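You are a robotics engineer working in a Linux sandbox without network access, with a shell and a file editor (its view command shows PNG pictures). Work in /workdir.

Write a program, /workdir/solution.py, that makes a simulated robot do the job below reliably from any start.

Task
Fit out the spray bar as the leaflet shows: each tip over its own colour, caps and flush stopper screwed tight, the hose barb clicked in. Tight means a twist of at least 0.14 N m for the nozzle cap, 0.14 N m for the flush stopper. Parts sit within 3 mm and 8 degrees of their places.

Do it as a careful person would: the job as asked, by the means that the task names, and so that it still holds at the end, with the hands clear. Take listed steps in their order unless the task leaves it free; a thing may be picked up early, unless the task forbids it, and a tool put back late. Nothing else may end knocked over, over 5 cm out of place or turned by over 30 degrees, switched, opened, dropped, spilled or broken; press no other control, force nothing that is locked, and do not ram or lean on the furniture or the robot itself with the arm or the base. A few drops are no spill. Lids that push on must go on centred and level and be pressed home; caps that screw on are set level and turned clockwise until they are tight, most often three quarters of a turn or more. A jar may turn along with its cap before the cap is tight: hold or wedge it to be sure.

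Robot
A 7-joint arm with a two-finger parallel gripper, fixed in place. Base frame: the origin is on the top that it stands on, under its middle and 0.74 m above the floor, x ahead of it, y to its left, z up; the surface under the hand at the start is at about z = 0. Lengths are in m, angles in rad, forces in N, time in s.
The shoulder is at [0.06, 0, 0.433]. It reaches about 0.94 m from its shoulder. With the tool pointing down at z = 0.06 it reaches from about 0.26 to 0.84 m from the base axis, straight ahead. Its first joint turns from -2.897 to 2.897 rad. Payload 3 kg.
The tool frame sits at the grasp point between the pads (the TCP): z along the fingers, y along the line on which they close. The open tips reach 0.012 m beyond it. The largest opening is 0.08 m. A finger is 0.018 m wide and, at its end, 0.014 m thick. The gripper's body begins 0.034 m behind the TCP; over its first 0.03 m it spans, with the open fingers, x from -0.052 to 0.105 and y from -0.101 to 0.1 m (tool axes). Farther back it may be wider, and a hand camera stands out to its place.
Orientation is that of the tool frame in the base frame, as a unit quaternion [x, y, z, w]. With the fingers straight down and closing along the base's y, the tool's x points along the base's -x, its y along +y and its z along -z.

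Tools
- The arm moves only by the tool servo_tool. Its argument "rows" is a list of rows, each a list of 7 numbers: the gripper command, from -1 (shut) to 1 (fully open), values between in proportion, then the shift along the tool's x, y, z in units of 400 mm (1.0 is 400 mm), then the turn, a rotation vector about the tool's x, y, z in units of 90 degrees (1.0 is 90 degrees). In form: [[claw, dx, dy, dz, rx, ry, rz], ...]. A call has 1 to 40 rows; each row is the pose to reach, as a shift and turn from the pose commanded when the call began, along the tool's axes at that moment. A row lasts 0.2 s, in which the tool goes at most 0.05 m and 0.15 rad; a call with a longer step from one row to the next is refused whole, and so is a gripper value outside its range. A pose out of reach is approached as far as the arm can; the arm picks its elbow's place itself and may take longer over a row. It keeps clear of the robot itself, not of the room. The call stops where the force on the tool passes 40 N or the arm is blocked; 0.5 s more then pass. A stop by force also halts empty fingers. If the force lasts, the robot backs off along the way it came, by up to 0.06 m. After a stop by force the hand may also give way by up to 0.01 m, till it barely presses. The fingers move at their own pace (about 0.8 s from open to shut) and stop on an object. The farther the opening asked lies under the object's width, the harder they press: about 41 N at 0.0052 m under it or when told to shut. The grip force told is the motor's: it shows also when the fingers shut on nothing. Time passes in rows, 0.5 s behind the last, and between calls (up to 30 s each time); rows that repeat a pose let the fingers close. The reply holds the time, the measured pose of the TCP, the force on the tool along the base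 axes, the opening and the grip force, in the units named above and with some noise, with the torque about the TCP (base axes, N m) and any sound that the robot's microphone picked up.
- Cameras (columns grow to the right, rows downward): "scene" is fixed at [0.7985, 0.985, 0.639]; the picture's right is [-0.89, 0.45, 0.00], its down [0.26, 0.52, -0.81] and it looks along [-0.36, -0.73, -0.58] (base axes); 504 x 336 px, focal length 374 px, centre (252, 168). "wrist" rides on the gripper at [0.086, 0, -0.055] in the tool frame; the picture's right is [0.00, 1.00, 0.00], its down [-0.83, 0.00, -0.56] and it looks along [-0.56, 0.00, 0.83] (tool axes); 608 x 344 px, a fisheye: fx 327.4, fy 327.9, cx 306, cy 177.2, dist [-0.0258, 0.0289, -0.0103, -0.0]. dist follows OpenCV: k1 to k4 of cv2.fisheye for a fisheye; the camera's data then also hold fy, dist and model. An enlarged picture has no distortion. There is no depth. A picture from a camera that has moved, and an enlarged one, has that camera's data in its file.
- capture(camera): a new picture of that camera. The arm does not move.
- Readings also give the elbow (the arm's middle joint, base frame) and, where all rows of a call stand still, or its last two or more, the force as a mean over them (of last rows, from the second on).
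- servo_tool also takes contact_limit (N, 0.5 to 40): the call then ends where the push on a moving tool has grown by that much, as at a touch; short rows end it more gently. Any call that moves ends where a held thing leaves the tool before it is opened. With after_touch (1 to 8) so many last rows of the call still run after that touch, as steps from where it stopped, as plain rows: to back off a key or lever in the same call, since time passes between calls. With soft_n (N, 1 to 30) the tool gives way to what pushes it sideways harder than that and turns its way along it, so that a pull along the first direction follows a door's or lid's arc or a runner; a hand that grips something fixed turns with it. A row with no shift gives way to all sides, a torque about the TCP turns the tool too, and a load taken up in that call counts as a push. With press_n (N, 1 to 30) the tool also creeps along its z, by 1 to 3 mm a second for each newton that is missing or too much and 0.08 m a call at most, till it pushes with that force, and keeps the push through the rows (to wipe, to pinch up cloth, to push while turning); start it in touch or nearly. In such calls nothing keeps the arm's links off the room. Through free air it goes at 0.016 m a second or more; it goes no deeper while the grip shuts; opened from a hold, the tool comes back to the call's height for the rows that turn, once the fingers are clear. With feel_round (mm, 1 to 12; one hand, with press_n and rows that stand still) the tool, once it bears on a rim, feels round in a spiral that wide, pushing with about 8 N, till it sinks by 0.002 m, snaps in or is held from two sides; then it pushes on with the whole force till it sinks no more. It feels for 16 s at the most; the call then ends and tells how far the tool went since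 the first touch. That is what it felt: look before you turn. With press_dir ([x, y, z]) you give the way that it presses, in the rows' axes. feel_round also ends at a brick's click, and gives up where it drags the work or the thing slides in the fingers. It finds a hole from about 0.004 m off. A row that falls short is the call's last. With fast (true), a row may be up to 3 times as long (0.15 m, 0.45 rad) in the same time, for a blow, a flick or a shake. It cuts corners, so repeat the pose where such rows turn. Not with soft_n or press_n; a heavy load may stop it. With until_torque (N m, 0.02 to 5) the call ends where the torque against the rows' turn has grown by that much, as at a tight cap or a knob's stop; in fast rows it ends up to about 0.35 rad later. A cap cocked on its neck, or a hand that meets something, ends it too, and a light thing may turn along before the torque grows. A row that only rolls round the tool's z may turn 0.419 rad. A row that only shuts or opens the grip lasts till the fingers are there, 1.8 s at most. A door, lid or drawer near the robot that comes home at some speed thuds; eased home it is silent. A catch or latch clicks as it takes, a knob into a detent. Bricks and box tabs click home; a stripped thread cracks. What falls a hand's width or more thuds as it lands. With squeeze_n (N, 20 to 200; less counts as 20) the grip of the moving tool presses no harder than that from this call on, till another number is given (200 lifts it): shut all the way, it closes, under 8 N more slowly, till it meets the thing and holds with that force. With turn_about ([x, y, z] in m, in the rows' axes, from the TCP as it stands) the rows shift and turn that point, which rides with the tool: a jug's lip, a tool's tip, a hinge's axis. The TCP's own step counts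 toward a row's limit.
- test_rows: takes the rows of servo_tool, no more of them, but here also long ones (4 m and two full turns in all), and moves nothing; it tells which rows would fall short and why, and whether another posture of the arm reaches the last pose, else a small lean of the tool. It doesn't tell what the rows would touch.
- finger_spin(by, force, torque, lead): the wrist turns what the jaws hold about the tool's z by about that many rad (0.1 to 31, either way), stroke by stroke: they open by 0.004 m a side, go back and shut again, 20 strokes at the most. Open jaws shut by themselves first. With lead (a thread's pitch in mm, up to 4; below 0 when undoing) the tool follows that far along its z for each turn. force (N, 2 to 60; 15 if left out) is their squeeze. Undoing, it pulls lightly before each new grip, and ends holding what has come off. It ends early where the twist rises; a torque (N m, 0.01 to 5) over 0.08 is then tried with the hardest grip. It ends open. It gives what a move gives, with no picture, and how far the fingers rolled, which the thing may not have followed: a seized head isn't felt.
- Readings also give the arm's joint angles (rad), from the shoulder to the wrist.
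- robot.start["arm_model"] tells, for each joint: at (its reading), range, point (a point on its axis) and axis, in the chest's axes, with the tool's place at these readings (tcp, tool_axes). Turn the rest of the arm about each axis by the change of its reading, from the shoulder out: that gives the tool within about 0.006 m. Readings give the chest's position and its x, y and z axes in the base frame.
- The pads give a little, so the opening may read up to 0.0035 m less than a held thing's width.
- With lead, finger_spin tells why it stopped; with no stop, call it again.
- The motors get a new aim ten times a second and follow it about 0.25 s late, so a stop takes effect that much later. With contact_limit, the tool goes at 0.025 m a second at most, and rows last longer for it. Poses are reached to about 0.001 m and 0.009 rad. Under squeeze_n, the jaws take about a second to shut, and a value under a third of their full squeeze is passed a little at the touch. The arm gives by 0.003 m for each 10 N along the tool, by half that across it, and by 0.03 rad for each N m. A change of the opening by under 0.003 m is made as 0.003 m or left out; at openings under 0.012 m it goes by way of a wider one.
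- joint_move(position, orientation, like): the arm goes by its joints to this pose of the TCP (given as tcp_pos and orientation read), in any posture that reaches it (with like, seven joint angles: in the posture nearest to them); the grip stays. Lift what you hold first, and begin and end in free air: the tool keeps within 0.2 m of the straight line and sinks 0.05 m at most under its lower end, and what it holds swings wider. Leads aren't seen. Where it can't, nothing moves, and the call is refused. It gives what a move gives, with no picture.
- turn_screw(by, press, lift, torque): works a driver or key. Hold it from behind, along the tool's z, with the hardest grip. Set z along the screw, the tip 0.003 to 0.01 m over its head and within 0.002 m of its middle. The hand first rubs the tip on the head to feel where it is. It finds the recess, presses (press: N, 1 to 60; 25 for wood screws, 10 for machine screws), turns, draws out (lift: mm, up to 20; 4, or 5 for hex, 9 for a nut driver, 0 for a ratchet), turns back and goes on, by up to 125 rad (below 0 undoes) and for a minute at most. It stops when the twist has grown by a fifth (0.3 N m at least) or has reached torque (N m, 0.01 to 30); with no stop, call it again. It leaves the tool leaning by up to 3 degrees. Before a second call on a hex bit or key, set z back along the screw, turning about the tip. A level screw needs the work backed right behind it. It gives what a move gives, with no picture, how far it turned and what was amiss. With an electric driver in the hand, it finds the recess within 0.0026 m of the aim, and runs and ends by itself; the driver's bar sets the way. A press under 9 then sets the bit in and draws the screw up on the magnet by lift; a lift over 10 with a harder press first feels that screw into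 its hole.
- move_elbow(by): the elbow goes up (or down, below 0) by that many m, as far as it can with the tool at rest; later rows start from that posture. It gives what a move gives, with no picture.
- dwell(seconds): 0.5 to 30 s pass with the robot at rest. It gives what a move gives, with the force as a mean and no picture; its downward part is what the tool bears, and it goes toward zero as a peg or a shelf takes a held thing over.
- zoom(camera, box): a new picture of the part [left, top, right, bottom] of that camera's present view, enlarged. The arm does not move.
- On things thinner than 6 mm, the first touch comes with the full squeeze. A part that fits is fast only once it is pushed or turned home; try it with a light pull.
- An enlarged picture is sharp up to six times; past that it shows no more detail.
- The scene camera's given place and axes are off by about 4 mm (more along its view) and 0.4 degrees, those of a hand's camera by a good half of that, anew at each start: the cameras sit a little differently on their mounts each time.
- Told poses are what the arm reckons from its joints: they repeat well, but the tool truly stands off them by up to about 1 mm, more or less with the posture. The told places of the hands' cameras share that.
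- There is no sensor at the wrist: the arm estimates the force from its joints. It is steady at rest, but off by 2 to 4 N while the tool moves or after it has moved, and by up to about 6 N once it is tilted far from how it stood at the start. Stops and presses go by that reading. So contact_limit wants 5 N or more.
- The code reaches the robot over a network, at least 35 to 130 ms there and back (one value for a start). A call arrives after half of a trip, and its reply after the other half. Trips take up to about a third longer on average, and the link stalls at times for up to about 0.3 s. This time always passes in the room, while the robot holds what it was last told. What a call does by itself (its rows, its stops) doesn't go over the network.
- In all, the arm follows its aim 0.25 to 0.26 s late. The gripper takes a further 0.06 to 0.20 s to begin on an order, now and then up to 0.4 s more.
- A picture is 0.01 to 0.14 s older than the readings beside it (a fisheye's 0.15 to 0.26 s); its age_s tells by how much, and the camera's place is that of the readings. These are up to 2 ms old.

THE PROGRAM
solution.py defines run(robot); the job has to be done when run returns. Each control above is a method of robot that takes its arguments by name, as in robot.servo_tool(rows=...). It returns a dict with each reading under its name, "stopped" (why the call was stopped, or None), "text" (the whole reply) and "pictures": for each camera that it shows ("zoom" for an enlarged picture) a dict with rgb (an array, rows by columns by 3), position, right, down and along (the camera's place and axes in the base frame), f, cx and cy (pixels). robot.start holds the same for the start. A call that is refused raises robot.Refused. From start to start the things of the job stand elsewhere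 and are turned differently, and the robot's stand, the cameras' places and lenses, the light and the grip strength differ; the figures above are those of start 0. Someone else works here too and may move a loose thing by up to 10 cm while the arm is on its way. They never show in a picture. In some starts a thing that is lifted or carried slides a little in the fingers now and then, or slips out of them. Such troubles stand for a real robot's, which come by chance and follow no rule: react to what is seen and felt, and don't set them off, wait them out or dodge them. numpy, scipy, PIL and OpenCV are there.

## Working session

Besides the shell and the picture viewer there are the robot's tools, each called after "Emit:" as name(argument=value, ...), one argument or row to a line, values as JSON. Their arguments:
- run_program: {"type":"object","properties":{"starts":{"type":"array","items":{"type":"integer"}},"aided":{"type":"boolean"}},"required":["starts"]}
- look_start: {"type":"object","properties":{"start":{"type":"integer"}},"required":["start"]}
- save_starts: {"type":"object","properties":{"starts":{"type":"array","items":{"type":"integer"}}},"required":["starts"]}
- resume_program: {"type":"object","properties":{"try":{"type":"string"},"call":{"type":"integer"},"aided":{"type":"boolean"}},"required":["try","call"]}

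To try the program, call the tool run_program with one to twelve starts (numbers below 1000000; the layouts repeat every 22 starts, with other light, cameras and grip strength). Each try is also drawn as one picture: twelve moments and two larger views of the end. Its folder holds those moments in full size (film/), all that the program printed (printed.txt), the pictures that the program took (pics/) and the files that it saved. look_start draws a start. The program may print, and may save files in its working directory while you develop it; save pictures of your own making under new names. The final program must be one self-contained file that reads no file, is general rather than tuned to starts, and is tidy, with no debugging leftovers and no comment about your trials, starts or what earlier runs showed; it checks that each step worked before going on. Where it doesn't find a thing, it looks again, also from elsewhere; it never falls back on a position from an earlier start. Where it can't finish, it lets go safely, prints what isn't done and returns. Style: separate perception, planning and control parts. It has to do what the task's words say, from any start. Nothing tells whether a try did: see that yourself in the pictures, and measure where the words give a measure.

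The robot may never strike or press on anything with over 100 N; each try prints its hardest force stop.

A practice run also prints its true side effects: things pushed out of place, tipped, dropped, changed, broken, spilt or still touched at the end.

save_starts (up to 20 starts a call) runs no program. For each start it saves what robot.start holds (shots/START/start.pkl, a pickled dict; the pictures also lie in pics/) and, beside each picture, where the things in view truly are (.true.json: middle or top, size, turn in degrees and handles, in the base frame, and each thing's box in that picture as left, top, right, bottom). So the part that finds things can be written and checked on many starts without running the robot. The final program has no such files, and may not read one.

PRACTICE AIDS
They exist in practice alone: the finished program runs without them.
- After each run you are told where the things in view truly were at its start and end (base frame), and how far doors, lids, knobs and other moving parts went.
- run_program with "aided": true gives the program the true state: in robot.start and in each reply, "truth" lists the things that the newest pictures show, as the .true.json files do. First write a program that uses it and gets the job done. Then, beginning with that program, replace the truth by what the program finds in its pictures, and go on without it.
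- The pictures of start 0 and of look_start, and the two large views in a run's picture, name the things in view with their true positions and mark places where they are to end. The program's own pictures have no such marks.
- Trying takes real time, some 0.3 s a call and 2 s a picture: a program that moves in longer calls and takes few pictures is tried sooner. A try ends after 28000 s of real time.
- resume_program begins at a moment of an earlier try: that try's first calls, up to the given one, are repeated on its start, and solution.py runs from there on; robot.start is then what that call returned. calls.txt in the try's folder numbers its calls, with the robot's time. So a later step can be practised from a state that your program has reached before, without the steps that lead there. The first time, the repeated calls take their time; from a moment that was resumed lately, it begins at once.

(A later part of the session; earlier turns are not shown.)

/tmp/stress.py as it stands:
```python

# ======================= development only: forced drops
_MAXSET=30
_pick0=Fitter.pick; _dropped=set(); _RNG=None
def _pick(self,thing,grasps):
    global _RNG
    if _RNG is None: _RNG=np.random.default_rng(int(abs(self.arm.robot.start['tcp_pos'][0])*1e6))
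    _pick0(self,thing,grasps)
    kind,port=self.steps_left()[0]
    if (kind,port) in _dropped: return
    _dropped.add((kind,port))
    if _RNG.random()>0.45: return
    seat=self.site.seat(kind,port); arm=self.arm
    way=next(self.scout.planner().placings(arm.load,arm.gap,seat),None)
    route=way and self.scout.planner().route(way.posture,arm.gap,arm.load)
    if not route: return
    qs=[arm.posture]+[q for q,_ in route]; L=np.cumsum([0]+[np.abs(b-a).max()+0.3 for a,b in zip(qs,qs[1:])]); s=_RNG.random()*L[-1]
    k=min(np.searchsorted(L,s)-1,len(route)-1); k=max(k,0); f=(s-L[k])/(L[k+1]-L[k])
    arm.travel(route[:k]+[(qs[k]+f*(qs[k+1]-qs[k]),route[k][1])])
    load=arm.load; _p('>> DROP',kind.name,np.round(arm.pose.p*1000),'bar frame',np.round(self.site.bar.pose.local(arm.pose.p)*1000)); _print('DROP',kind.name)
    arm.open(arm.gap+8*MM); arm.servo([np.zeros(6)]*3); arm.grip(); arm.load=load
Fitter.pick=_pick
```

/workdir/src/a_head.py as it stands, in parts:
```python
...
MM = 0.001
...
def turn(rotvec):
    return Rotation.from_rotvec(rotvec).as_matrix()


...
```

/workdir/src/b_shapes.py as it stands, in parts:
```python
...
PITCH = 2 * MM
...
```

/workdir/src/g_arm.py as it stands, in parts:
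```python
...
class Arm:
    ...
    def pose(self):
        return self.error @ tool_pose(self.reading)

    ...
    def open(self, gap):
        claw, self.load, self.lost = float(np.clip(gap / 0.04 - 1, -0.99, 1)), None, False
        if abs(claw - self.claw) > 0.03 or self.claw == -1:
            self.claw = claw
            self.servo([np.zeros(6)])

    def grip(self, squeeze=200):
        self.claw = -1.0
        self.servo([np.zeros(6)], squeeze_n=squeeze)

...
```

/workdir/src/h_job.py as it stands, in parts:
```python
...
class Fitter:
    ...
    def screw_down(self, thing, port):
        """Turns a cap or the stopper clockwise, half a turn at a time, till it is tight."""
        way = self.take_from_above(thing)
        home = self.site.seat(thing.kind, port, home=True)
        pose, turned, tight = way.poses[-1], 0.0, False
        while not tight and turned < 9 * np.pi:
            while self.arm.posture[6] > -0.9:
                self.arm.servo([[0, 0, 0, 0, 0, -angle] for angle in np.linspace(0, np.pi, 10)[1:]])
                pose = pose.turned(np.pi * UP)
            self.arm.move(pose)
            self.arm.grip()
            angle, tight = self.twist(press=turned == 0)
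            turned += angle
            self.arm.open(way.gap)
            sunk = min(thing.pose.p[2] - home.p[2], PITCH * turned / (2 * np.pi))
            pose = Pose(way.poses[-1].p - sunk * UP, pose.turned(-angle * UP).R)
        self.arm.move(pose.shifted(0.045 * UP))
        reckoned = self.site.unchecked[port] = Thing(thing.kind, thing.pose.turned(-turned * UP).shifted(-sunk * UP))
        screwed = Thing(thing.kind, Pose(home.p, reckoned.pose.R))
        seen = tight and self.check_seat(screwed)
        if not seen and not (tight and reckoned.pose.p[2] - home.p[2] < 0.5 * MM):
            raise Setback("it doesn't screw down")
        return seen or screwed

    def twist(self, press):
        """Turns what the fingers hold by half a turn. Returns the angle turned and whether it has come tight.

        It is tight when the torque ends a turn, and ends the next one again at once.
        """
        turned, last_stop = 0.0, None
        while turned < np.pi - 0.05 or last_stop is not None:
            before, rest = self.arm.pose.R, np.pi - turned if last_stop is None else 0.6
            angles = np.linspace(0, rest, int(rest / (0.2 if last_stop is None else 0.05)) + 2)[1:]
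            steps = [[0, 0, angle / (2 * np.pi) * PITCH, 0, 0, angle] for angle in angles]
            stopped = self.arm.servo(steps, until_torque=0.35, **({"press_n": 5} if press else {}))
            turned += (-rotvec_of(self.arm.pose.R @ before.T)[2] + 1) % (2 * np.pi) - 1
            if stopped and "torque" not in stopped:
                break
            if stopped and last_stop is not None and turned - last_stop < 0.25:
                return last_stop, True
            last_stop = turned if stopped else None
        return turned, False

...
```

```bash
cd /workdir && export PYTHONPATH=$PYTHONPATH:. && python3 - <<'EOF'
from tools.ed import sub
sub('h_job.py',
'''        """Turns a cap or the stopper clockwise, half a turn at a time, till it is tight."""
''','''        """Turns a cap or the stopper clockwise, half a turn at a time, till it is tight.

        If it seems so before its thread is used up, that has to show again in a fresh grip.
        """
''',
'''        pose, turned, tight = way.poses[-1], 0.0, False
''','''        pose, thread, turned, stops, tight = way.poses[-1], thing.pose.p[2] - home.p[2], 0.0, 0, False
''',
'''            angle, tight = self.twist(press=turned == 0)
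            turned += angle
            self.arm.open(way.gap)
            sunk = min(thing.pose.p[2] - home.p[2], PITCH * turned / (2 * np.pi))
''','''            angle, stopped = self.twist(press=turned == 0)
            self.arm.open(way.gap)
            turned, stops = turned + angle, stops + 1 if stopped else 0
            sunk = min(thread, PITCH * turned / (2 * np.pi))
            tight = stops >= (1 if thread - sunk < 0.5 * MM else 2)
''',
'''        if not seen and not (tight and reckoned.pose.p[2] - home.p[2] < 0.5 * MM):
''','''        if not seen and not (tight and thread - sunk < 0.5 * MM):
''',
'''        """Turns what the fingers hold by half a turn. Returns the angle turned and whether it has come tight.

        It is tight when the torque ends a turn, and ends the next one again at once.
''','''        """Turns what the fingers hold by half a turn. Returns the angle turned and whether it has come to a stop.

        It has when the torque ends a turn, and ends the next one again at once.
''')
EOF
tools/build.sh dev tools/stress.py
```

```text
(no output)
```

Emit:
run_program(
  starts=[248,249,250,251,252,253],
  aided=true,
)

```text
start 248: the program ran to its end; ended at 1756 s after 1029 calls; force stops 0; side effects: none; picture: runs/050_start248/film.png
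truly, at the start (base frame, m): nozzle strainer middle [0.623, 0.217, 0.017], turned 140.0 degrees; rubber seal middle [0.682, 0.548, 0.017], turned -135.0 degrees; green nozzle tip middle [0.458, 0.153, 0.008], turned 0.0 degrees; nozzle strainer middle [0.624, 0.291, 0.017], turned -82.0 degrees; rubber seal middle [0.647, 0.513, 0.017], turned -135.0 degrees; purple nozzle tip middle [0.299, 0.042, 0.013], turned -54.0 degrees; nozzle strainer middle [0.576, 0.636, 0.017], turned -62.0 degrees; rubber seal middle [0.612, 0.477, 0.017], turned -135.0 degrees; yellow nozzle tip middle [0.373, 0.044, 0.008], turned 90.0 degrees; nozzle cap middle [0.411, -0.005, 0.01], turned -138.0 degrees; nozzle cap middle [0.301, 0.249, 0.01], turned 173.0 degrees; nozzle cap middle [0.178, 0.047, 0.01], turned -23.0 degrees; hose barb middle [0.345, -0.032, 0.009], turned 110.0 degrees; flush stopper middle [0.522, 0.308, 0.008], turned 164.0 degrees; orange nozzle tip middle [0.249, 0.016, 0.019], turned -135.0 degrees; measuring jug middle [0.353, -0.382, 0.073], turned -152.0 degrees
truly, at the end (base frame, m): green nozzle tip middle [0.498, 0.336, 0.09], turned 13.0 degrees; purple nozzle tip middle [0.435, 0.272, 0.09], turned 156.0 degrees; yellow nozzle tip middle [0.371, 0.209, 0.09], turned 107.0 degrees; nozzle cap middle [0.371, 0.209, 0.078], turned -119.0 degrees; nozzle cap middle [0.301, 0.249, 0.01], turned 173.0 degrees; nozzle cap middle [0.215, 0.376, 0.01], turned 160.0 degrees; hose barb middle [0.554, 0.391, 0.071], turned 167.0 degrees; flush stopper middle [0.316, 0.153, 0.067], turned -165.0 degrees; orange nozzle tip middle [0.249, 0.016, 0.019], turned -135.0 degrees; leaflet middle [0.754, 0.13, 0.133], turned -144.0 degrees
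FAIL purple tip middle nozzle the purple tip doesn't go onto the middle nozzle
FAIL green tip third nozzle the green tip doesn't go onto the third nozzle
The spray bar is fitted out.
real 2179 s views 191

start 249: the program ran to its end; ended at 1972 s after 987 calls; force stops 0; side effects: none; picture: runs/050_start249/film.png
truly, at the start (base frame, m): nozzle strainer middle [0.605, -0.292, 0.017], turned -98.0 degrees; rubber seal middle [0.77, -0.145, 0.017], turned -180.0 degrees; green nozzle tip middle [0.333, -0.234, 0.008], turned 4.0 degrees; nozzle strainer middle [0.592, -0.22, 0.017], turned -3.0 degrees; rubber seal middle [0.72, -0.145, 0.017], turned -180.0 degrees; nozzle strainer middle [0.315, -0.082, 0.017], turned 53.0 degrees; rubber seal middle [0.67, -0.145, 0.017], turned -180.0 degrees; yellow nozzle tip middle [0.427, -0.194, 0.008], turned 167.0 degrees; nozzle cap middle [0.458, -0.114, 0.01], turned 57.0 degrees; nozzle cap middle [0.268, -0.222, 0.01], turned 51.0 degrees; nozzle cap middle [0.199, -0.318, 0.01], turned 171.0 degrees; hose barb middle [0.539, -0.217, 0.009], turned 66.0 degrees; flush stopper middle [0.404, -0.025, 0.008], turned 142.0 degrees
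truly, at the end (base frame, m): nozzle strainer middle [0.49, -0.165, 0.071], turned -98.0 degrees; rubber seal middle [0.49, -0.164, 0.081], turned -52.0 degrees; green nozzle tip middle [0.366, -0.373, 0.007], turned -153.0 degrees; purple nozzle tip middle [0.432, -0.215, 0.007], turned -130.0 degrees; nozzle strainer middle [0.4, -0.165, 0.071], turned 169.0 degrees; rubber seal middle [0.4, -0.165, 0.081], turned 177.0 degrees; yellow nozzle tip middle [0.31, -0.165, 0.09], turned -112.0 degrees; nozzle cap middle [0.458, -0.114, 0.01], turned 57.0 degrees; nozzle cap middle [0.268, -0.222, 0.01], turned 51.0 degrees; nozzle cap middle [0.31, -0.165, 0.078], turned -15.0 degrees; hose barb middle [0.568, -0.165, 0.071], turned -90.0 degrees; flush stopper middle [0.232, -0.165, 0.067], turned 150.0 degrees; orange nozzle tip middle [0.087, -0.215, 0.019], turned 180.0 degrees; leaflet middle [0.443, -0.501, 0.133], turned 167.0 degrees
FAIL strainer middle nozzle no strainer can be found
FAIL strainer third nozzle no strainer can be found
The spray bar is fitted out.
real 2361 s views 243

start 250: the program ran to its end; ended at 1702 s after 908 calls; force stops 2, the hardest at 40 N; side effects: none; picture: runs/050_start250/film.png
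truly, at the start (base frame, m): nozzle strainer middle [0.657, 0.498, 0.017], turned 26.0 degrees; rubber seal middle [0.753, 0.477, 0.017], turned -135.0 degrees; green nozzle tip middle [0.39, -0.063, 0.008], turned 14.0 degrees; nozzle strainer middle [0.796, 0.282, 0.017], turned 107.0 degrees; rubber seal middle [0.718, 0.442, 0.017], turned -135.0 degrees; purple nozzle tip middle [0.258, -0.185, 0.008], turned -7.0 degrees; nozzle strainer middle [0.744, 0.228, 0.017], turned 93.0 degrees; rubber seal middle [0.682, 0.407, 0.017], turned -135.0 degrees; yellow nozzle tip middle [0.404, 0.238, 0.008], turned -66.0 degrees; nozzle cap middle [0.587, 0.193, 0.01], turned 88.0 degrees; nozzle cap middle [0.421, -0.179, 0.01], turned -4.0 degrees; nozzle cap middle [0.315, 0.217, 0.01], turned 105.0 degrees; hose barb middle [0.499, 0.253, 0.009], turned -81.0 degrees; flush stopper middle [0.449, 0.033, 0.008], turned 35.0 degrees
truly, at the end (base frame, m): green nozzle tip middle [0.569, 0.265, 0.09], turned 34.0 degrees; purple nozzle tip middle [0.505, 0.202, 0.089], turned -112.0 degrees; yellow nozzle tip middle [0.442, 0.138, 0.09], turned -63.0 degrees; nozzle cap middle [0.442, 0.138, 0.078], turned 61.0 degrees; nozzle cap middle [0.569, 0.265, 0.078], turned -21.0 degrees; nozzle cap middle [0.506, 0.202, 0.078], turned 134.0 degrees; hose barb middle [0.624, 0.32, 0.071], turned 106.0 degrees; flush stopper middle [0.387, 0.083, 0.067], turned -180.0 degrees; orange nozzle tip middle [0.32, -0.055, 0.019], turned -135.0 degrees; leaflet middle [0.703, -0.05, 0.133], turned -127.0 degrees
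The spray bar is fitted out.
real 2072 s views 194

start 251: the program ran to its end; ended at 1858 s after 1000 calls; force stops 0; side effects: none; picture: runs/050_start251/film.png
truly, at the start (base frame, m): nozzle strainer middle [0.752, -0.244, 0.007], turned -25.0 degrees; rubber seal middle [0.82, -0.145, 0.017], turned -180.0 degrees; green nozzle tip middle [0.365, -0.072, 0.008], turned -98.0 degrees; nozzle strainer middle [0.897, -0.091, 0.017], turned -68.0 degrees; rubber seal middle [0.77, -0.145, 0.017], turned -180.0 degrees; purple nozzle tip middle [0.318, -0.293, 0.008], turned -78.0 degrees; nozzle strainer middle [0.595, -0.242, 0.017], turned 53.0 degrees; rubber seal middle [0.72, -0.145, 0.017], turned -180.0 degrees; yellow nozzle tip middle [0.282, -0.224, 0.008], turned 68.0 degrees; nozzle cap middle [0.439, -0.003, 0.01], turned 95.0 degrees; nozzle cap middle [0.259, -0.021, 0.01], turned 112.0 degrees; nozzle cap middle [0.255, -0.284, 0.01], turned 142.0 degrees; hose barb middle [0.513, -0.033, 0.009], turned -50.0 degrees; flush stopper middle [0.061, -0.259, 0.008], turned -162.0 degrees; leaflet middle [0.472, -0.492, 0.133], turned -173.0 degrees; orange nozzle tip middle [0.137, -0.215, 0.019], turned 180.0 degrees
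truly, at the end (base frame, m): green nozzle tip middle [0.54, -0.165, 0.09], turned -72.0 degrees; purple nozzle tip middle [0.449, -0.165, 0.09], turned -67.0 degrees; yellow nozzle tip middle [0.36, -0.165, 0.09], turned 101.0 degrees; nozzle cap middle [0.45, -0.165, 0.078], turned 46.0 degrees; nozzle cap middle [0.36, -0.165, 0.078], turned -135.0 degrees; nozzle cap middle [0.54, -0.165, 0.078], turned -148.0 degrees; hose barb middle [0.618, -0.165, 0.071], turned 61.0 degrees; flush stopper middle [0.282, -0.165, 0.067], turned 150.0 degrees; orange nozzle tip middle [0.137, -0.215, 0.019], turned 180.0 degrees; leaflet middle [0.472, -0.492, 0.133], turned -173.0 degrees
The spray bar is fitted out.
real 2230 s views 212

start 252: the program ran to its end; ended at 1666 s after 846 calls; force stops 0; side effects: none; picture: runs/050_start252/film.png
truly, at the start (base frame, m): nozzle strainer middle [0.626, 0.456, 0.017], turned 16.0 degrees; green nozzle tip middle [0.327, -0.108, 0.008], turned 179.0 degrees; nozzle strainer middle [0.475, 0.312, 0.017], turned 150.0 degrees; purple nozzle tip middle [0.342, 0.085, 0.008], turned -108.0 degrees; nozzle strainer middle [0.672, 0.229, 0.017], turned -95.0 degrees; yellow nozzle tip middle [0.498, 0.018, 0.008], turned -60.0 degrees; nozzle cap middle [0.451, 0.047, 0.01], turned 92.0 degrees; nozzle cap middle [0.281, -0.191, 0.01], turned 50.0 degrees; nozzle cap middle [0.581, -0.107, 0.01], turned 14.0 degrees; hose barb middle [0.595, 0.157, 0.014], turned -160.0 degrees; flush stopper middle [0.51, 0.294, 0.008], turned -115.0 degrees
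truly, at the end (base frame, m): green nozzle tip middle [0.327, -0.108, 0.008], turned 179.0 degrees; nozzle strainer middle [0.563, 0.269, 0.081], turned -123.0 degrees; purple nozzle tip middle [0.506, 0.201, 0.09], turned -78.0 degrees; yellow nozzle tip middle [0.442, 0.138, 0.09], turned -33.0 degrees; nozzle cap middle [0.442, 0.138, 0.078], turned 106.0 degrees; nozzle cap middle [0.506, 0.201, 0.078], turned 31.0 degrees; hose barb middle [0.624, 0.32, 0.071], turned -117.0 degrees; flush stopper middle [0.387, 0.083, 0.067], turned -165.0 degrees; orange nozzle tip middle [0.32, -0.055, 0.019], turned -135.0 degrees; leaflet middle [0.779, 0.07, 0.133], turned -125.0 degrees
FAIL strainer third nozzle no strainer can be found
The spray bar is fitted out.
real 2023 s views 201

start 253: the program ran to its end; ended at 1621 s after 860 calls; force stops 0; side effects: none; picture: runs/050_start253/film.png
truly, at the start (base frame, m): nozzle strainer middle [0.758, -0.177, 0.017], turned 71.0 degrees; rubber seal middle [0.82, -0.045, 0.017], turned -180.0 degrees; nozzle strainer middle [0.755, 0.019, 0.017], turned 35.0 degrees; rubber seal middle [0.77, -0.045, 0.017], turned -180.0 degrees; purple nozzle tip middle [0.22, -0.161, 0.008], turned -95.0 degrees; nozzle strainer middle [0.609, -0.001, 0.017], turned 90.0 degrees; rubber seal middle [0.72, -0.045, 0.017], turned -180.0 degrees; nozzle cap middle [0.317, 0.057, 0.01], turned -175.0 degrees; nozzle cap middle [0.277, -0.219, 0.01], turned 4.0 degrees; nozzle cap middle [0.21, -0.256, 0.01], turned 27.0 degrees; hose barb middle [0.333, -0.168, 0.009], turned -27.0 degrees; flush stopper middle [0.447, 0.068, 0.008], turned -117.0 degrees
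truly, at the end (base frame, m): nozzle strainer middle [0.761, -0.135, 0.017], turned -78.0 degrees; green nozzle tip middle [0.278, -0.1, 0.008], turned 146.0 degrees; purple nozzle tip middle [0.45, -0.065, 0.09], turned 145.0 degrees; rubber seal middle [0.72, -0.045, 0.017], turned -180.0 degrees; yellow nozzle tip middle [0.36, -0.065, 0.09], turned 114.0 degrees; nozzle cap middle [0.317, 0.057, 0.01], turned -175.0 degrees; nozzle cap middle [0.45, -0.065, 0.078], turned 15.0 degrees; nozzle cap middle [0.36, -0.065, 0.078], turned 1.0 degrees; hose barb middle [0.618, -0.065, 0.071], turned -76.0 degrees; flush stopper middle [0.282, -0.065, 0.067], turned -180.0 degrees; orange nozzle tip middle [0.137, -0.115, 0.019], turned 180.0 degrees; leaflet middle [0.443, -0.41, 0.133], turned 179.0 degrees
FAIL strainer third nozzle no strainer can be found
The spray bar is fitted out.
real 1924 s views 190
```

```bash
cd /workdir && cat tools/epi.sh; for s in 248 249 252 253; do echo "== $s"; grep -E "^>> (setback|DROP|FAIL)" runs/050_start$s/trace.txt | grep -v "setback.*DROP" | cut -c1-120 | uniq -c; done
```

```text
#!/bin/sh
# epi.sh RUN FROM-PATTERN SKIP [N] : the main events from that line on, till the next DROP
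f=runs/$1/trace.txt; a=$(grep -n -- "$2" $f | sed -n "$(($3+1))p" | cut -d: -f1)
tail -n +$a $f | awk 'NR>1 && /^>> DROP/{exit} {print}' | grep -E "^>> |examine|seal_state|in hand|limit at|left the tool|way .* n[34] " | grep -vE "^>> (do|check_seat|check_seal|scan|put)|-> flat" | sed 's/  */ /g; s/\[ /[/g; s/ *\]/]/g; s/examine <[^>]*> ->/ex/; s/ ([0-9.]*s)//; s/ chain//; s/stopped in row.*limit at/LIMIT/; s/(the readings.*//' | cut -c1-150 | head -${4:-60}
== 248
      1 >> DROP route strainer [440. 271. 136.] bar frame [  3.  -4. 137.]
      1 >> setback strainer, middle nozzle: it doesn't sit right
      1 >> DROP route strainer [495. 408. 144.] bar frame [139.  53. 144.]
      1 >> DROP lift seal [612. 478.  86.] bar frame [270.  20.  87.]
      1 >> DROP route seal [578. 435.  96.] bar frame [216.  14.  96.]
      1 >> DROP route purple tip [435. 183. 114.] bar frame [-63. -63. 115.]
      1 >> DROP hover green tip [499. 336. 146.] bar frame [ 90.  -0. 146.]
      1 >> setback cap, middle nozzle: no free way leads there
     12 >> setback purple tip, middle nozzle: no free way leads there
      1 >> FAIL purple tip middle nozzle the purple tip doesn't go onto the middle nozzle
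     13 >> setback green tip, third nozzle: no free way leads there
      1 >> FAIL green tip third nozzle the green tip doesn't go onto the third nozzle
      1 >> setback hose barb, IN: no free way leads there
      1 >> DROP lift hose barb [346. -37.  74.] bar frame [-282. -156.   75.]
      1 >> DROP lift flush stopper [539. 286. 100.] bar frame [ 84. -64. 101.]
== 249
      1 >> DROP hover strainer [ 309. -165.  139.] bar frame [-91.   0. 139.]
      1 >> DROP route strainer [ 411. -163.  173.] bar frame [ 11.   2. 173.]
      1 >> setback strainer, middle nozzle: it doesn't sit right
      1 >> DROP route seal [ 412. -230.  172.] bar frame [ 12. -65. 172.]
      1 >> DROP route seal [ 486. -169.  142.] bar frame [ 86.  -4. 142.]
      1 >> setback seal, third nozzle: it doesn't sit right
      1 >> DROP route purple tip [ 377. -192.  194.] bar frame [-24. -27. 194.]
      1 >> setback purple tip, middle nozzle: it doesn't sit right
      1 >> FAIL strainer middle nozzle no strainer can be found
      1 >> DROP route green tip [ 471. -177.  133.] bar frame [ 70. -12. 133.]
      1 >> setback green tip, third nozzle: it doesn't sit right
      1 >> FAIL strainer third nozzle no strainer can be found
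      1 >> DROP lift hose barb [ 534. -230.   77.] bar frame [134. -66.  77.]
      1 >> DROP lift flush stopper [411. -16.  77.] bar frame [ 11. 149.  77.]
== 252
      1 >> DROP route strainer [455. 150. 144.] bar frame [-72.  -1. 144.]
      1 >> setback strainer, first nozzle: it doesn't sit right
      1 >> DROP lift strainer [476. 312.  99.] bar frame [57. 99. 99.]
      1 >> setback strainer, third nozzle: it doesn't sit right
      1 >> FAIL strainer third nozzle no strainer can be found
      1 >> DROP lift seal [752. 477.  88.] bar frame [369.  20.  89.]
      1 >> DROP lift purple tip [344.  85.  80.] bar frame [-197.   32.   80.]
      1 >> DROP lift cap [ 554. -111.  106.] bar frame [-186. -255.  106.]
      1 >> setback cap, first nozzle: the fingers missed it
      1 >> DROP lift hose barb [595. 159.  84.] bar frame [ 33. -93.  85.]
      1 >> DROP route flush stopper [394.  75. 157.] bar frame [-169.  -10.  158.]
      1 >> setback flush stopper, FLUSH: it doesn't sit right
== 253
      1 >> DROP lift strainer [ 758. -176.   99.] bar frame [ 308. -112.   99.]
      1 >> FAIL strainer third nozzle no strainer can be found
      1 >> DROP hover seal [449. -64. 137.] bar frame [ -1.   1. 137.]
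      1 >> DROP route yellow tip [ 337. -105.  183.] bar frame [-113.  -40.  183.]
      1 >> setback yellow tip, first nozzle: it doesn't sit right
      1 >> DROP lift purple tip [ 221. -161.   79.] bar frame [-229.  -96.   79.]
      1 >> DROP route hose barb [ 423. -162.  188.] bar frame [-27. -97. 188.]
      1 >> DROP lift flush stopper [439.  72.  76.] bar frame [-11. 137.  77.]
```

```bash
cd /workdir && tools/epi.sh 050_start248 ">> DROP hover green" 0 30; n=$(grep -n "setback cap, middle" runs/050_start248/trace.txt | head -1 | cut -d: -f1); sed -n "$((n-32)),$((n+12))p" runs/050_start248/trace.txt | cut -c1-210; sed -n 260,358p src/f_plan.py
```

```text
>> DROP hover green tip [499. 336. 146.] bar frame [90. -0. 146.]
>> setback green tip, third nozzle: DROP
 ex <cap [411.4 -4.9 9.8] fl-0.3 tilt0 yaw42 m0.93>
>> pick <cap [411.4 -4.9 9.8] fl-0.3 tilt0 yaw42 m0.93>
 in hand <cap [410.7 -4.8 70.2] fl60.2 tilt0 yaw42 m0.98> moved [-0. 0. -0.2] [-0.1 -0.1 0.1]
 in hand <cap [370.8 209. 127.] fl117.0 tilt0 yaw60 m0.98> moved [0.1 -0. -0.1] [0. 0.1 0.1]
>> screw_down <cap [371.1 208.7 81.7] fl71.7 tilt0 yaw60 m0.94> first nozzle
 ex <cap [177.5 47.5 9.8] fl-0.3 tilt0 yaw157 m0.98>
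>> pick <cap [177.5 47.5 9.8] fl-0.3 tilt0 yaw157 m0.98>
 go -> <way [190. 47. 19.1] c4.7 pitch28 yaw177 n3 gap42>
 in hand <cap [194.4 46.4 101.3] fl91.2 tilt0 yaw158 m0.82> moved [-0. -0.2 -0.1] [-0.1 0.2 -0.3]
>> lay_down [434.7 272.4 71.7]
 ! examine Setback no free way leads there
>> setback cap, middle nozzle: no free way leads there
>> setback purple tip, middle nozzle: no free way leads there
>> setback purple tip, middle nozzle: no free way leads there
>> setback purple tip, middle nozzle: no free way leads there
>> setback purple tip, middle nozzle: no free way leads there
>> setback purple tip, middle nozzle: no free way leads there
>> setback purple tip, middle nozzle: no free way leads there
>> setback purple tip, middle nozzle: no free way leads there
>> setback purple tip, middle nozzle: no free way leads there
>> setback purple tip, middle nozzle: no free way leads there
>> setback purple tip, middle nozzle: no free way leads there
>> setback purple tip, middle nozzle: no free way leads there
>> setback purple tip, middle nozzle: no free way leads there
>> FAIL purple tip middle nozzle the purple tip doesn't go onto the middle nozzle
>> clear_bar 
>> setback green tip, third nozzle: no free way leads there
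>> setback green tip, third nozzle: no free way leads there
>> lay_down [434.7 272.4  71.7]
     #652 servo 8  t1228 [351.1  78.1 200.1] F [0.1, -0.8, 0.4] Mz 0.07 gap 28.3 q7 0.834   (3.8s)
   steer dq [ 0.04 -0.44  0.08 -0.08  0.15  0.05 -0.06] qoff 0.10 
   #653 joint_move REFUSED it found no way there; nothing moved
     #654 servo 18  t1232 [439.8 337.7 342.6] F [1.7, -0.8, 1.2] Mz 0.08 gap 28.3 q7 1.082   (6.7s)
   steer dq [ 1.13 -0.39 -0.73  0.05 -1.46  0.71  0.27] qoff 0.60 
     #655 joint 0  t1236 [202.5 372.6 379.7] F [0.9, -0.3, 0.9] Mz 0.1 gap 28.3 q7 1.414 qerr0.07  (6.7s)
   #656 joint_move REFUSED it found no way there; nothing moved
     #657 servo 21  t1241 [201.8 372.7 171.6] F [0.2, 1.6, -0.1] Mz -0.06 gap 28.3 q7 1.998   (9.2s)
   steer dq [ 0.97  1.11 -0.54  0.13  0.87 -0.79 -0.3 ] qoff 1.21 
     #658 servo 7  t1243 [202.  372.2  64. ] F [1.4, 0.0, 0.7] Mz -0.03 gap 28.3 q7 1.967   (3.8s)
   steer dq [-0.28  0.39  0.56 -0.14  1.14 -0.26 -0.75] qoff 0.88 
   go generator -> <way [202.2 372.5  19.1] c0.7 pitch28 yaw-0 n2 gap36> (32.2s)
     #660 servo 18 {'contact_limit': 7} t1247 [202.1 372.2  19.2] F [1.2, 0.6, 0.7] Mz 0.03 gap 28.3 q7 1.997  ['stopped in row 18: the force on the tool changed by as much as was asked; the commanded pose now 
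   feel_along [[202.2 372.5  64.1] [202.2 372.5  18.6]] -> 0.0009 (6.8s)
     #661 servo 1  t1249 [202.1 372.2  19.1] F [1.2, 0.6, 0.2] Mz 0.05 gap 36.4 q7 1.997   (1.7s)
     #662 servo 5  t1250 [201.5 372.5  63.6] F [0.3, -0.4, 0.3] Mz 0.0 gap 36.4 q7 1.948   (1.3s)
     #663 servo 7  t1251 [201.4 372.5  65. ] F [0.1, -0.7, 1.2] Mz 0.04 gap 36.4 q7 1.948  ["out of reach, approached as far as the arm can: row 1 (row 1: the arm would meet the robot's body; short by 0."] (1.0
   steer dq [ 0.36 -0.31 -0.39  0.15  0.09  0.23 -0.23] qoff 0.39 the arm fell short
     #664 servo 7  t1252 [201.5 372.6  65. ] F [0.0, -0.8, 1.2] Mz 0.03 gap 36.4 q7 1.948  ["out of reach, approached as far as the arm can: row 1 (row 1: the arm would meet the robot's body; short by 0."] (0.9
   steer dq [ 0.36 -0.31 -0.39  0.14  0.09  0.23 -0.23] qoff 0.39 the arm fell short
     #665 servo 7  t1253 [201.5 372.6  65. ] F [0.1, -0.6, 1.4] Mz 0.05 gap 36.4 q7 1.948  ["out of reach, approached as far as the arm can: row 1 (row 1: the arm would meet the robot's body; short by 0."] (0.8
   steer dq [ 0.36 -0.31 -0.39  0.14  0.09  0.23 -0.23] qoff 0.39 the arm fell short
     #666 servo 7  t1254 [201.5 372.5  65. ] F [0.2, -0.6, 1.2] Mz 0.04 gap 36.4 q7 1.948  ["out of reach, approached as far as the arm can: row 1 (row 1: the arm would meet the robot's body; short by 0."] (0.8
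   steer dq [ 0.36 -0.31 -0.39  0.14  0.09  0.23 -0.23] qoff 0.39 the arm fell short
     #667 servo 7  t1254 [201.5 372.6  65. ] F [0.1, -0.7, 1.2] Mz 0.04 gap 36.4 q7 1.948  ["out of reach, approached as far as the arm can: row 1 (row 1: the arm would meet the robot's body; short by 0."] (0.8
   steer dq [ 0.36 -0.31 -0.39  0.14  0.09  0.23 -0.23] qoff 0.39 the arm fell short
     #668 servo 7  t1255 [201.5 372.5  65. ] F [0.1, -0.7, 1.4] Mz 0.05 gap 36.4 q7 1.948  ["out of reach, approached as far as the arm can: row 1 (row 1: the arm would meet the robot's body; short by 0."] (1.0
   steer dq [ 0.36 -0.31 -0.39  0.14  0.09  0.23 -0.23] qoff 0.39 the arm fell short
  ! go Setback no free way leads there
  ! examine Setback no free way leads there
  ! do Setback no free way leads there
>> setback cap, middle nozzle: no free way leads there
>> do purple tip middle nozzle
>> check_seat <purple tip [434.7 272.4  89.3] fl81.7 tilt0 yaw47 m0.89>
     #669 servo 7  t1256 [201.5 372.6  65. ] F [0.3, -0.6, 1.2] Mz 0.04 gap 36.4 q7 1.948  ["out of reach, approached as far as the arm can: row 1 (row 1: the arm would meet the robot's body; short by 0."] (0.9
   steer dq [ 0.36 -0.31 -0.39  0.14  0.09  0.23 -0.23] qoff 0.39 the arm fell short
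     #670 servo 7  t1257 [201.5 372.6  65. ] F [0.1, -0.7, 1.3] Mz 0.04 gap 36.4 q7 1.948  ["out of reach, approached as far as the arm can: row 1 (row 1: the arm would meet the robot's body; short by 0."] (0.8
   steer dq [ 0.36 -0.31 -0.39  0.14  0.09  0.23 -0.23] qoff 0.39 the arm fell short
     #671 servo 7  t1258 [201.4 372.6  65. ] F [0.3, -0.7, 1.3] Mz 0.05 gap 36.4 q7 1.948  ["out of reach, approached as far as the arm can: row 1 (row 1: the arm would meet the robot's body; short by 0."] (0.8
   steer dq [ 0.36 -0.31 -0.39  0.14  0.09  0.23 -0.23] qoff 0.39 the arm fell short
     #672 servo 7  t1259 [201.5 372.6  65. ] F [0.2, -0.6, 1.2] Mz 0.04 gap 36.4 q7 1.948  ["out of reach, approached as far as the arm can: row 1 (row 1: the arm would meet the robot's body; short by 0."] (0.8
   steer dq [ 0.36 -0.31 -0.39  0.14  0.09  0.23 -0.23] qoff 0.39 the arm fell short
     #673 servo 7  t1260 [201.5 372.6  65. ] F [0.1, -0.5, 1.3] Mz 0.04 gap 36.4 q7 1.948  ["out of reach, approached as far as the arm can: row 1 (row 1: the arm would meet the robot's body; short by 0."] (0.8
   steer dq [ 0.36 -0.31 -0.39  0.14  0.09  0.23 -0.23] qoff 0.39 the arm fell short
def restings(load):
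    """Axes within the hand's lean in which a held part can be let go so that it lies still; the best first."""
    kind, pitches = load.kind, np.radians(np.arange(-48, 33, 2))
    choices = np.array([tool_axes(0, pitch) for pitch in pitches]) @ load.pose.R
    spins = np.array([turn(spin * UP) for spin in np.radians(np.arange(0, 360, 180 if kind.winged else 4))])
    found = []
    for rest in kind.rests:
        misfits = np.arccos(np.clip(choices[:, 2] @ (spins @ kind.rest_axes(rest)[2]).T, -1, 1)).min(1)
        k = np.argmin(misfits + 0.05 * np.abs(pitches))
        found.append((max(misfits[k], 0.35), rest[0] == 180, abs(pitches[k]), k))
    return [choices[k] for misfit, *_, k in sorted(found) if misfit == min(found)[0]]


def lifting_poses(thing):
    """Tool poses that take the part in any way; if it is upside down, best so that it can be laid on its side."""
    stuck = {}
    for pose, width, cost in itertools.chain(grasp_poses(thing), pinch_poses(thing)):
        key = pose.R.tobytes()
        if key not in stuck:
            stuck[key] = thing.pose.axis[2] < -0.8 and restings(in_hand(thing, pose))[0][2, 2] < -0.8
        yield pose, width, cost + 10 * stuck[key]


class Planner:
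    """Chooses viewpoints, grasps, placings and routes in a room."""

    def __init__(self, kinematics, room, posture, tried):
        self.kinematics, self.room, self.posture, self.tried = kinematics, room, posture, tried

    def sift(self, ways, load=None, least=1.2 * MM):
        """Yields those of the ways that the arm can go, roughly the cheapest first."""
        if ways:
            spare = self.kinematics.spare_reach(*stacked([pose for way in ways for pose in way.poses]))
            firsts = np.cumsum([0] + [len(way.poses) for way in ways[:-1]])
            ways = list(itertools.compress(ways, np.minimum.reduceat(spare, firsts) > 0))
        for openings in {way.gaps for way in ways}:
            group, balls = [way for way in ways if way.gaps == openings], hand_balls(*openings)
            poses = list({way.poses[-1]: None for way in group})
            gaps, heights = self.room.hand_gaps(*stacked(poses), balls)
            costs = dict(itertools.compress(zip(poses, crowding(gaps)), (gaps > least) & (heights > 0)))
            for way in group:
                way.cost += costs.get(way.poses[-1], np.inf)
        ways, served = sorted((way for way in ways if way.cost < np.inf), key=lambda way: way.cost), set()
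        while ways := [way for way in ways if way.poses[-1] not in served]:
            batch, ways = ways[:40], ways[40:]
            inner, reached = self.kinematics.inverse([way.poses[-1] for way in batch],
                                                     free=lambda q: self._arm_gaps(q) > 0)
            outer, entered = self.kinematics.inverse([way.poses[0] for way in batch], inner)
            gaps = np.minimum(self._arm_gaps(inner), self._arm_gaps(outer))
            costs = (np.maximum(self.kinematics.strain(inner), self.kinematics.strain(outer)) + crowding(gaps, 0.02)
                     + 0.12 * np.abs(outer - self.posture).max(1) + 0.5 * np.abs(outer - inner).max(1))
            for way, posture, cost in zip(batch, outer, costs):
                way.posture, way.cost = posture, way.cost + cost
            for way in sorted(itertools.compress(batch, reached & entered & (gaps > 0)), key=lambda way: way.cost):
                if way.poses[-1] not in served and self._free(way, load(way) if load else None, least):
                    served.add(way.poses[-1])
                    yield way
            served.update(way.poses[-1] for way in itertools.compress(batch, ~reached))

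    def _arm_gaps(self, q):
        return self.room.arm_gaps(*self.kinematics.forward(q)[2:])

    def _free(self, way, load, least):
        p, R = stacked(way.steps())
        gaps = self.room.hand_gaps(p, R, hand_balls(*way.gaps))[0]
        if load is not None:
            points = p[:, None] + load.pose.apply(load.kind.points[::2]) @ R.transpose(0, 2, 1)
            carried = self.room.distance(points, np.zeros(points.shape[1]))
            if carried.min() < min(carried[-1] - 0.5 * MM, least):
                return False
        return gaps.min() > least and gaps[0] > 6 * MM

    def viewpoints(self, eye, target, distance, tilt, gap, unlike=(), aside=0.0, rolls=(0,), leeway=25):
        """Poses that show the target about tilt degrees off the vertical, from other sides than the rays in unlike.

        The target comes aside degrees under the picture's middle; the camera is rolled by one of the rolls.
        """
        way = eye.told.R @ [0, np.sin(np.radians(aside)), np.cos(np.radians(aside))]
        slant = np.degrees(angle_between(way, UP))
        probes = target + np.vstack([ring(8 * MM, 0, 6), [0, 0, 0]]) + 3 * MM * UP
        ways = []
        choices = itertools.product(range(0, 360, 20), (0, -0.5, 0.5, 1, 1.6), (1, 0.8, 1.3), rolls)
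        for yaw, more, farther, roll in choices:
            R = tool_axes(np.radians(yaw), np.radians(tilt + more * leeway - slant)) @ turn(np.radians(roll) * way)
            ray = R @ way
            camera = target - farther * distance * ray
            alike = sum(max(0, 1 - angle_between(ray, other) / 0.8) for other in unlike)
            cost = abs(more) + 3 * abs(np.log(farther)) + 3 * alike
            ways.append(Way([Pose(camera - R @ eye.told.p, R)], gap, cost, camera))
        for way in ways:
            way.cost += np.inf if way.poses[0].p[2] < self.room.level + 0.06 else 0
        found = itertools.islice(self.sift(ways, least=0.015), 30)
        return sorted(found, key=lambda way: way.cost + 5 * (1 - self.room.in_sight(way.note, probes)))

    def grasps(self, thing, poses):
        """Ways to the poses at which the fingers shut: from above, along the fingers or low from the side."""
        ways = []
        for pose, width, cost in () if thing.kind is SEAL and not thing.standing else poses:
            cost += self._distrust(pose)
```

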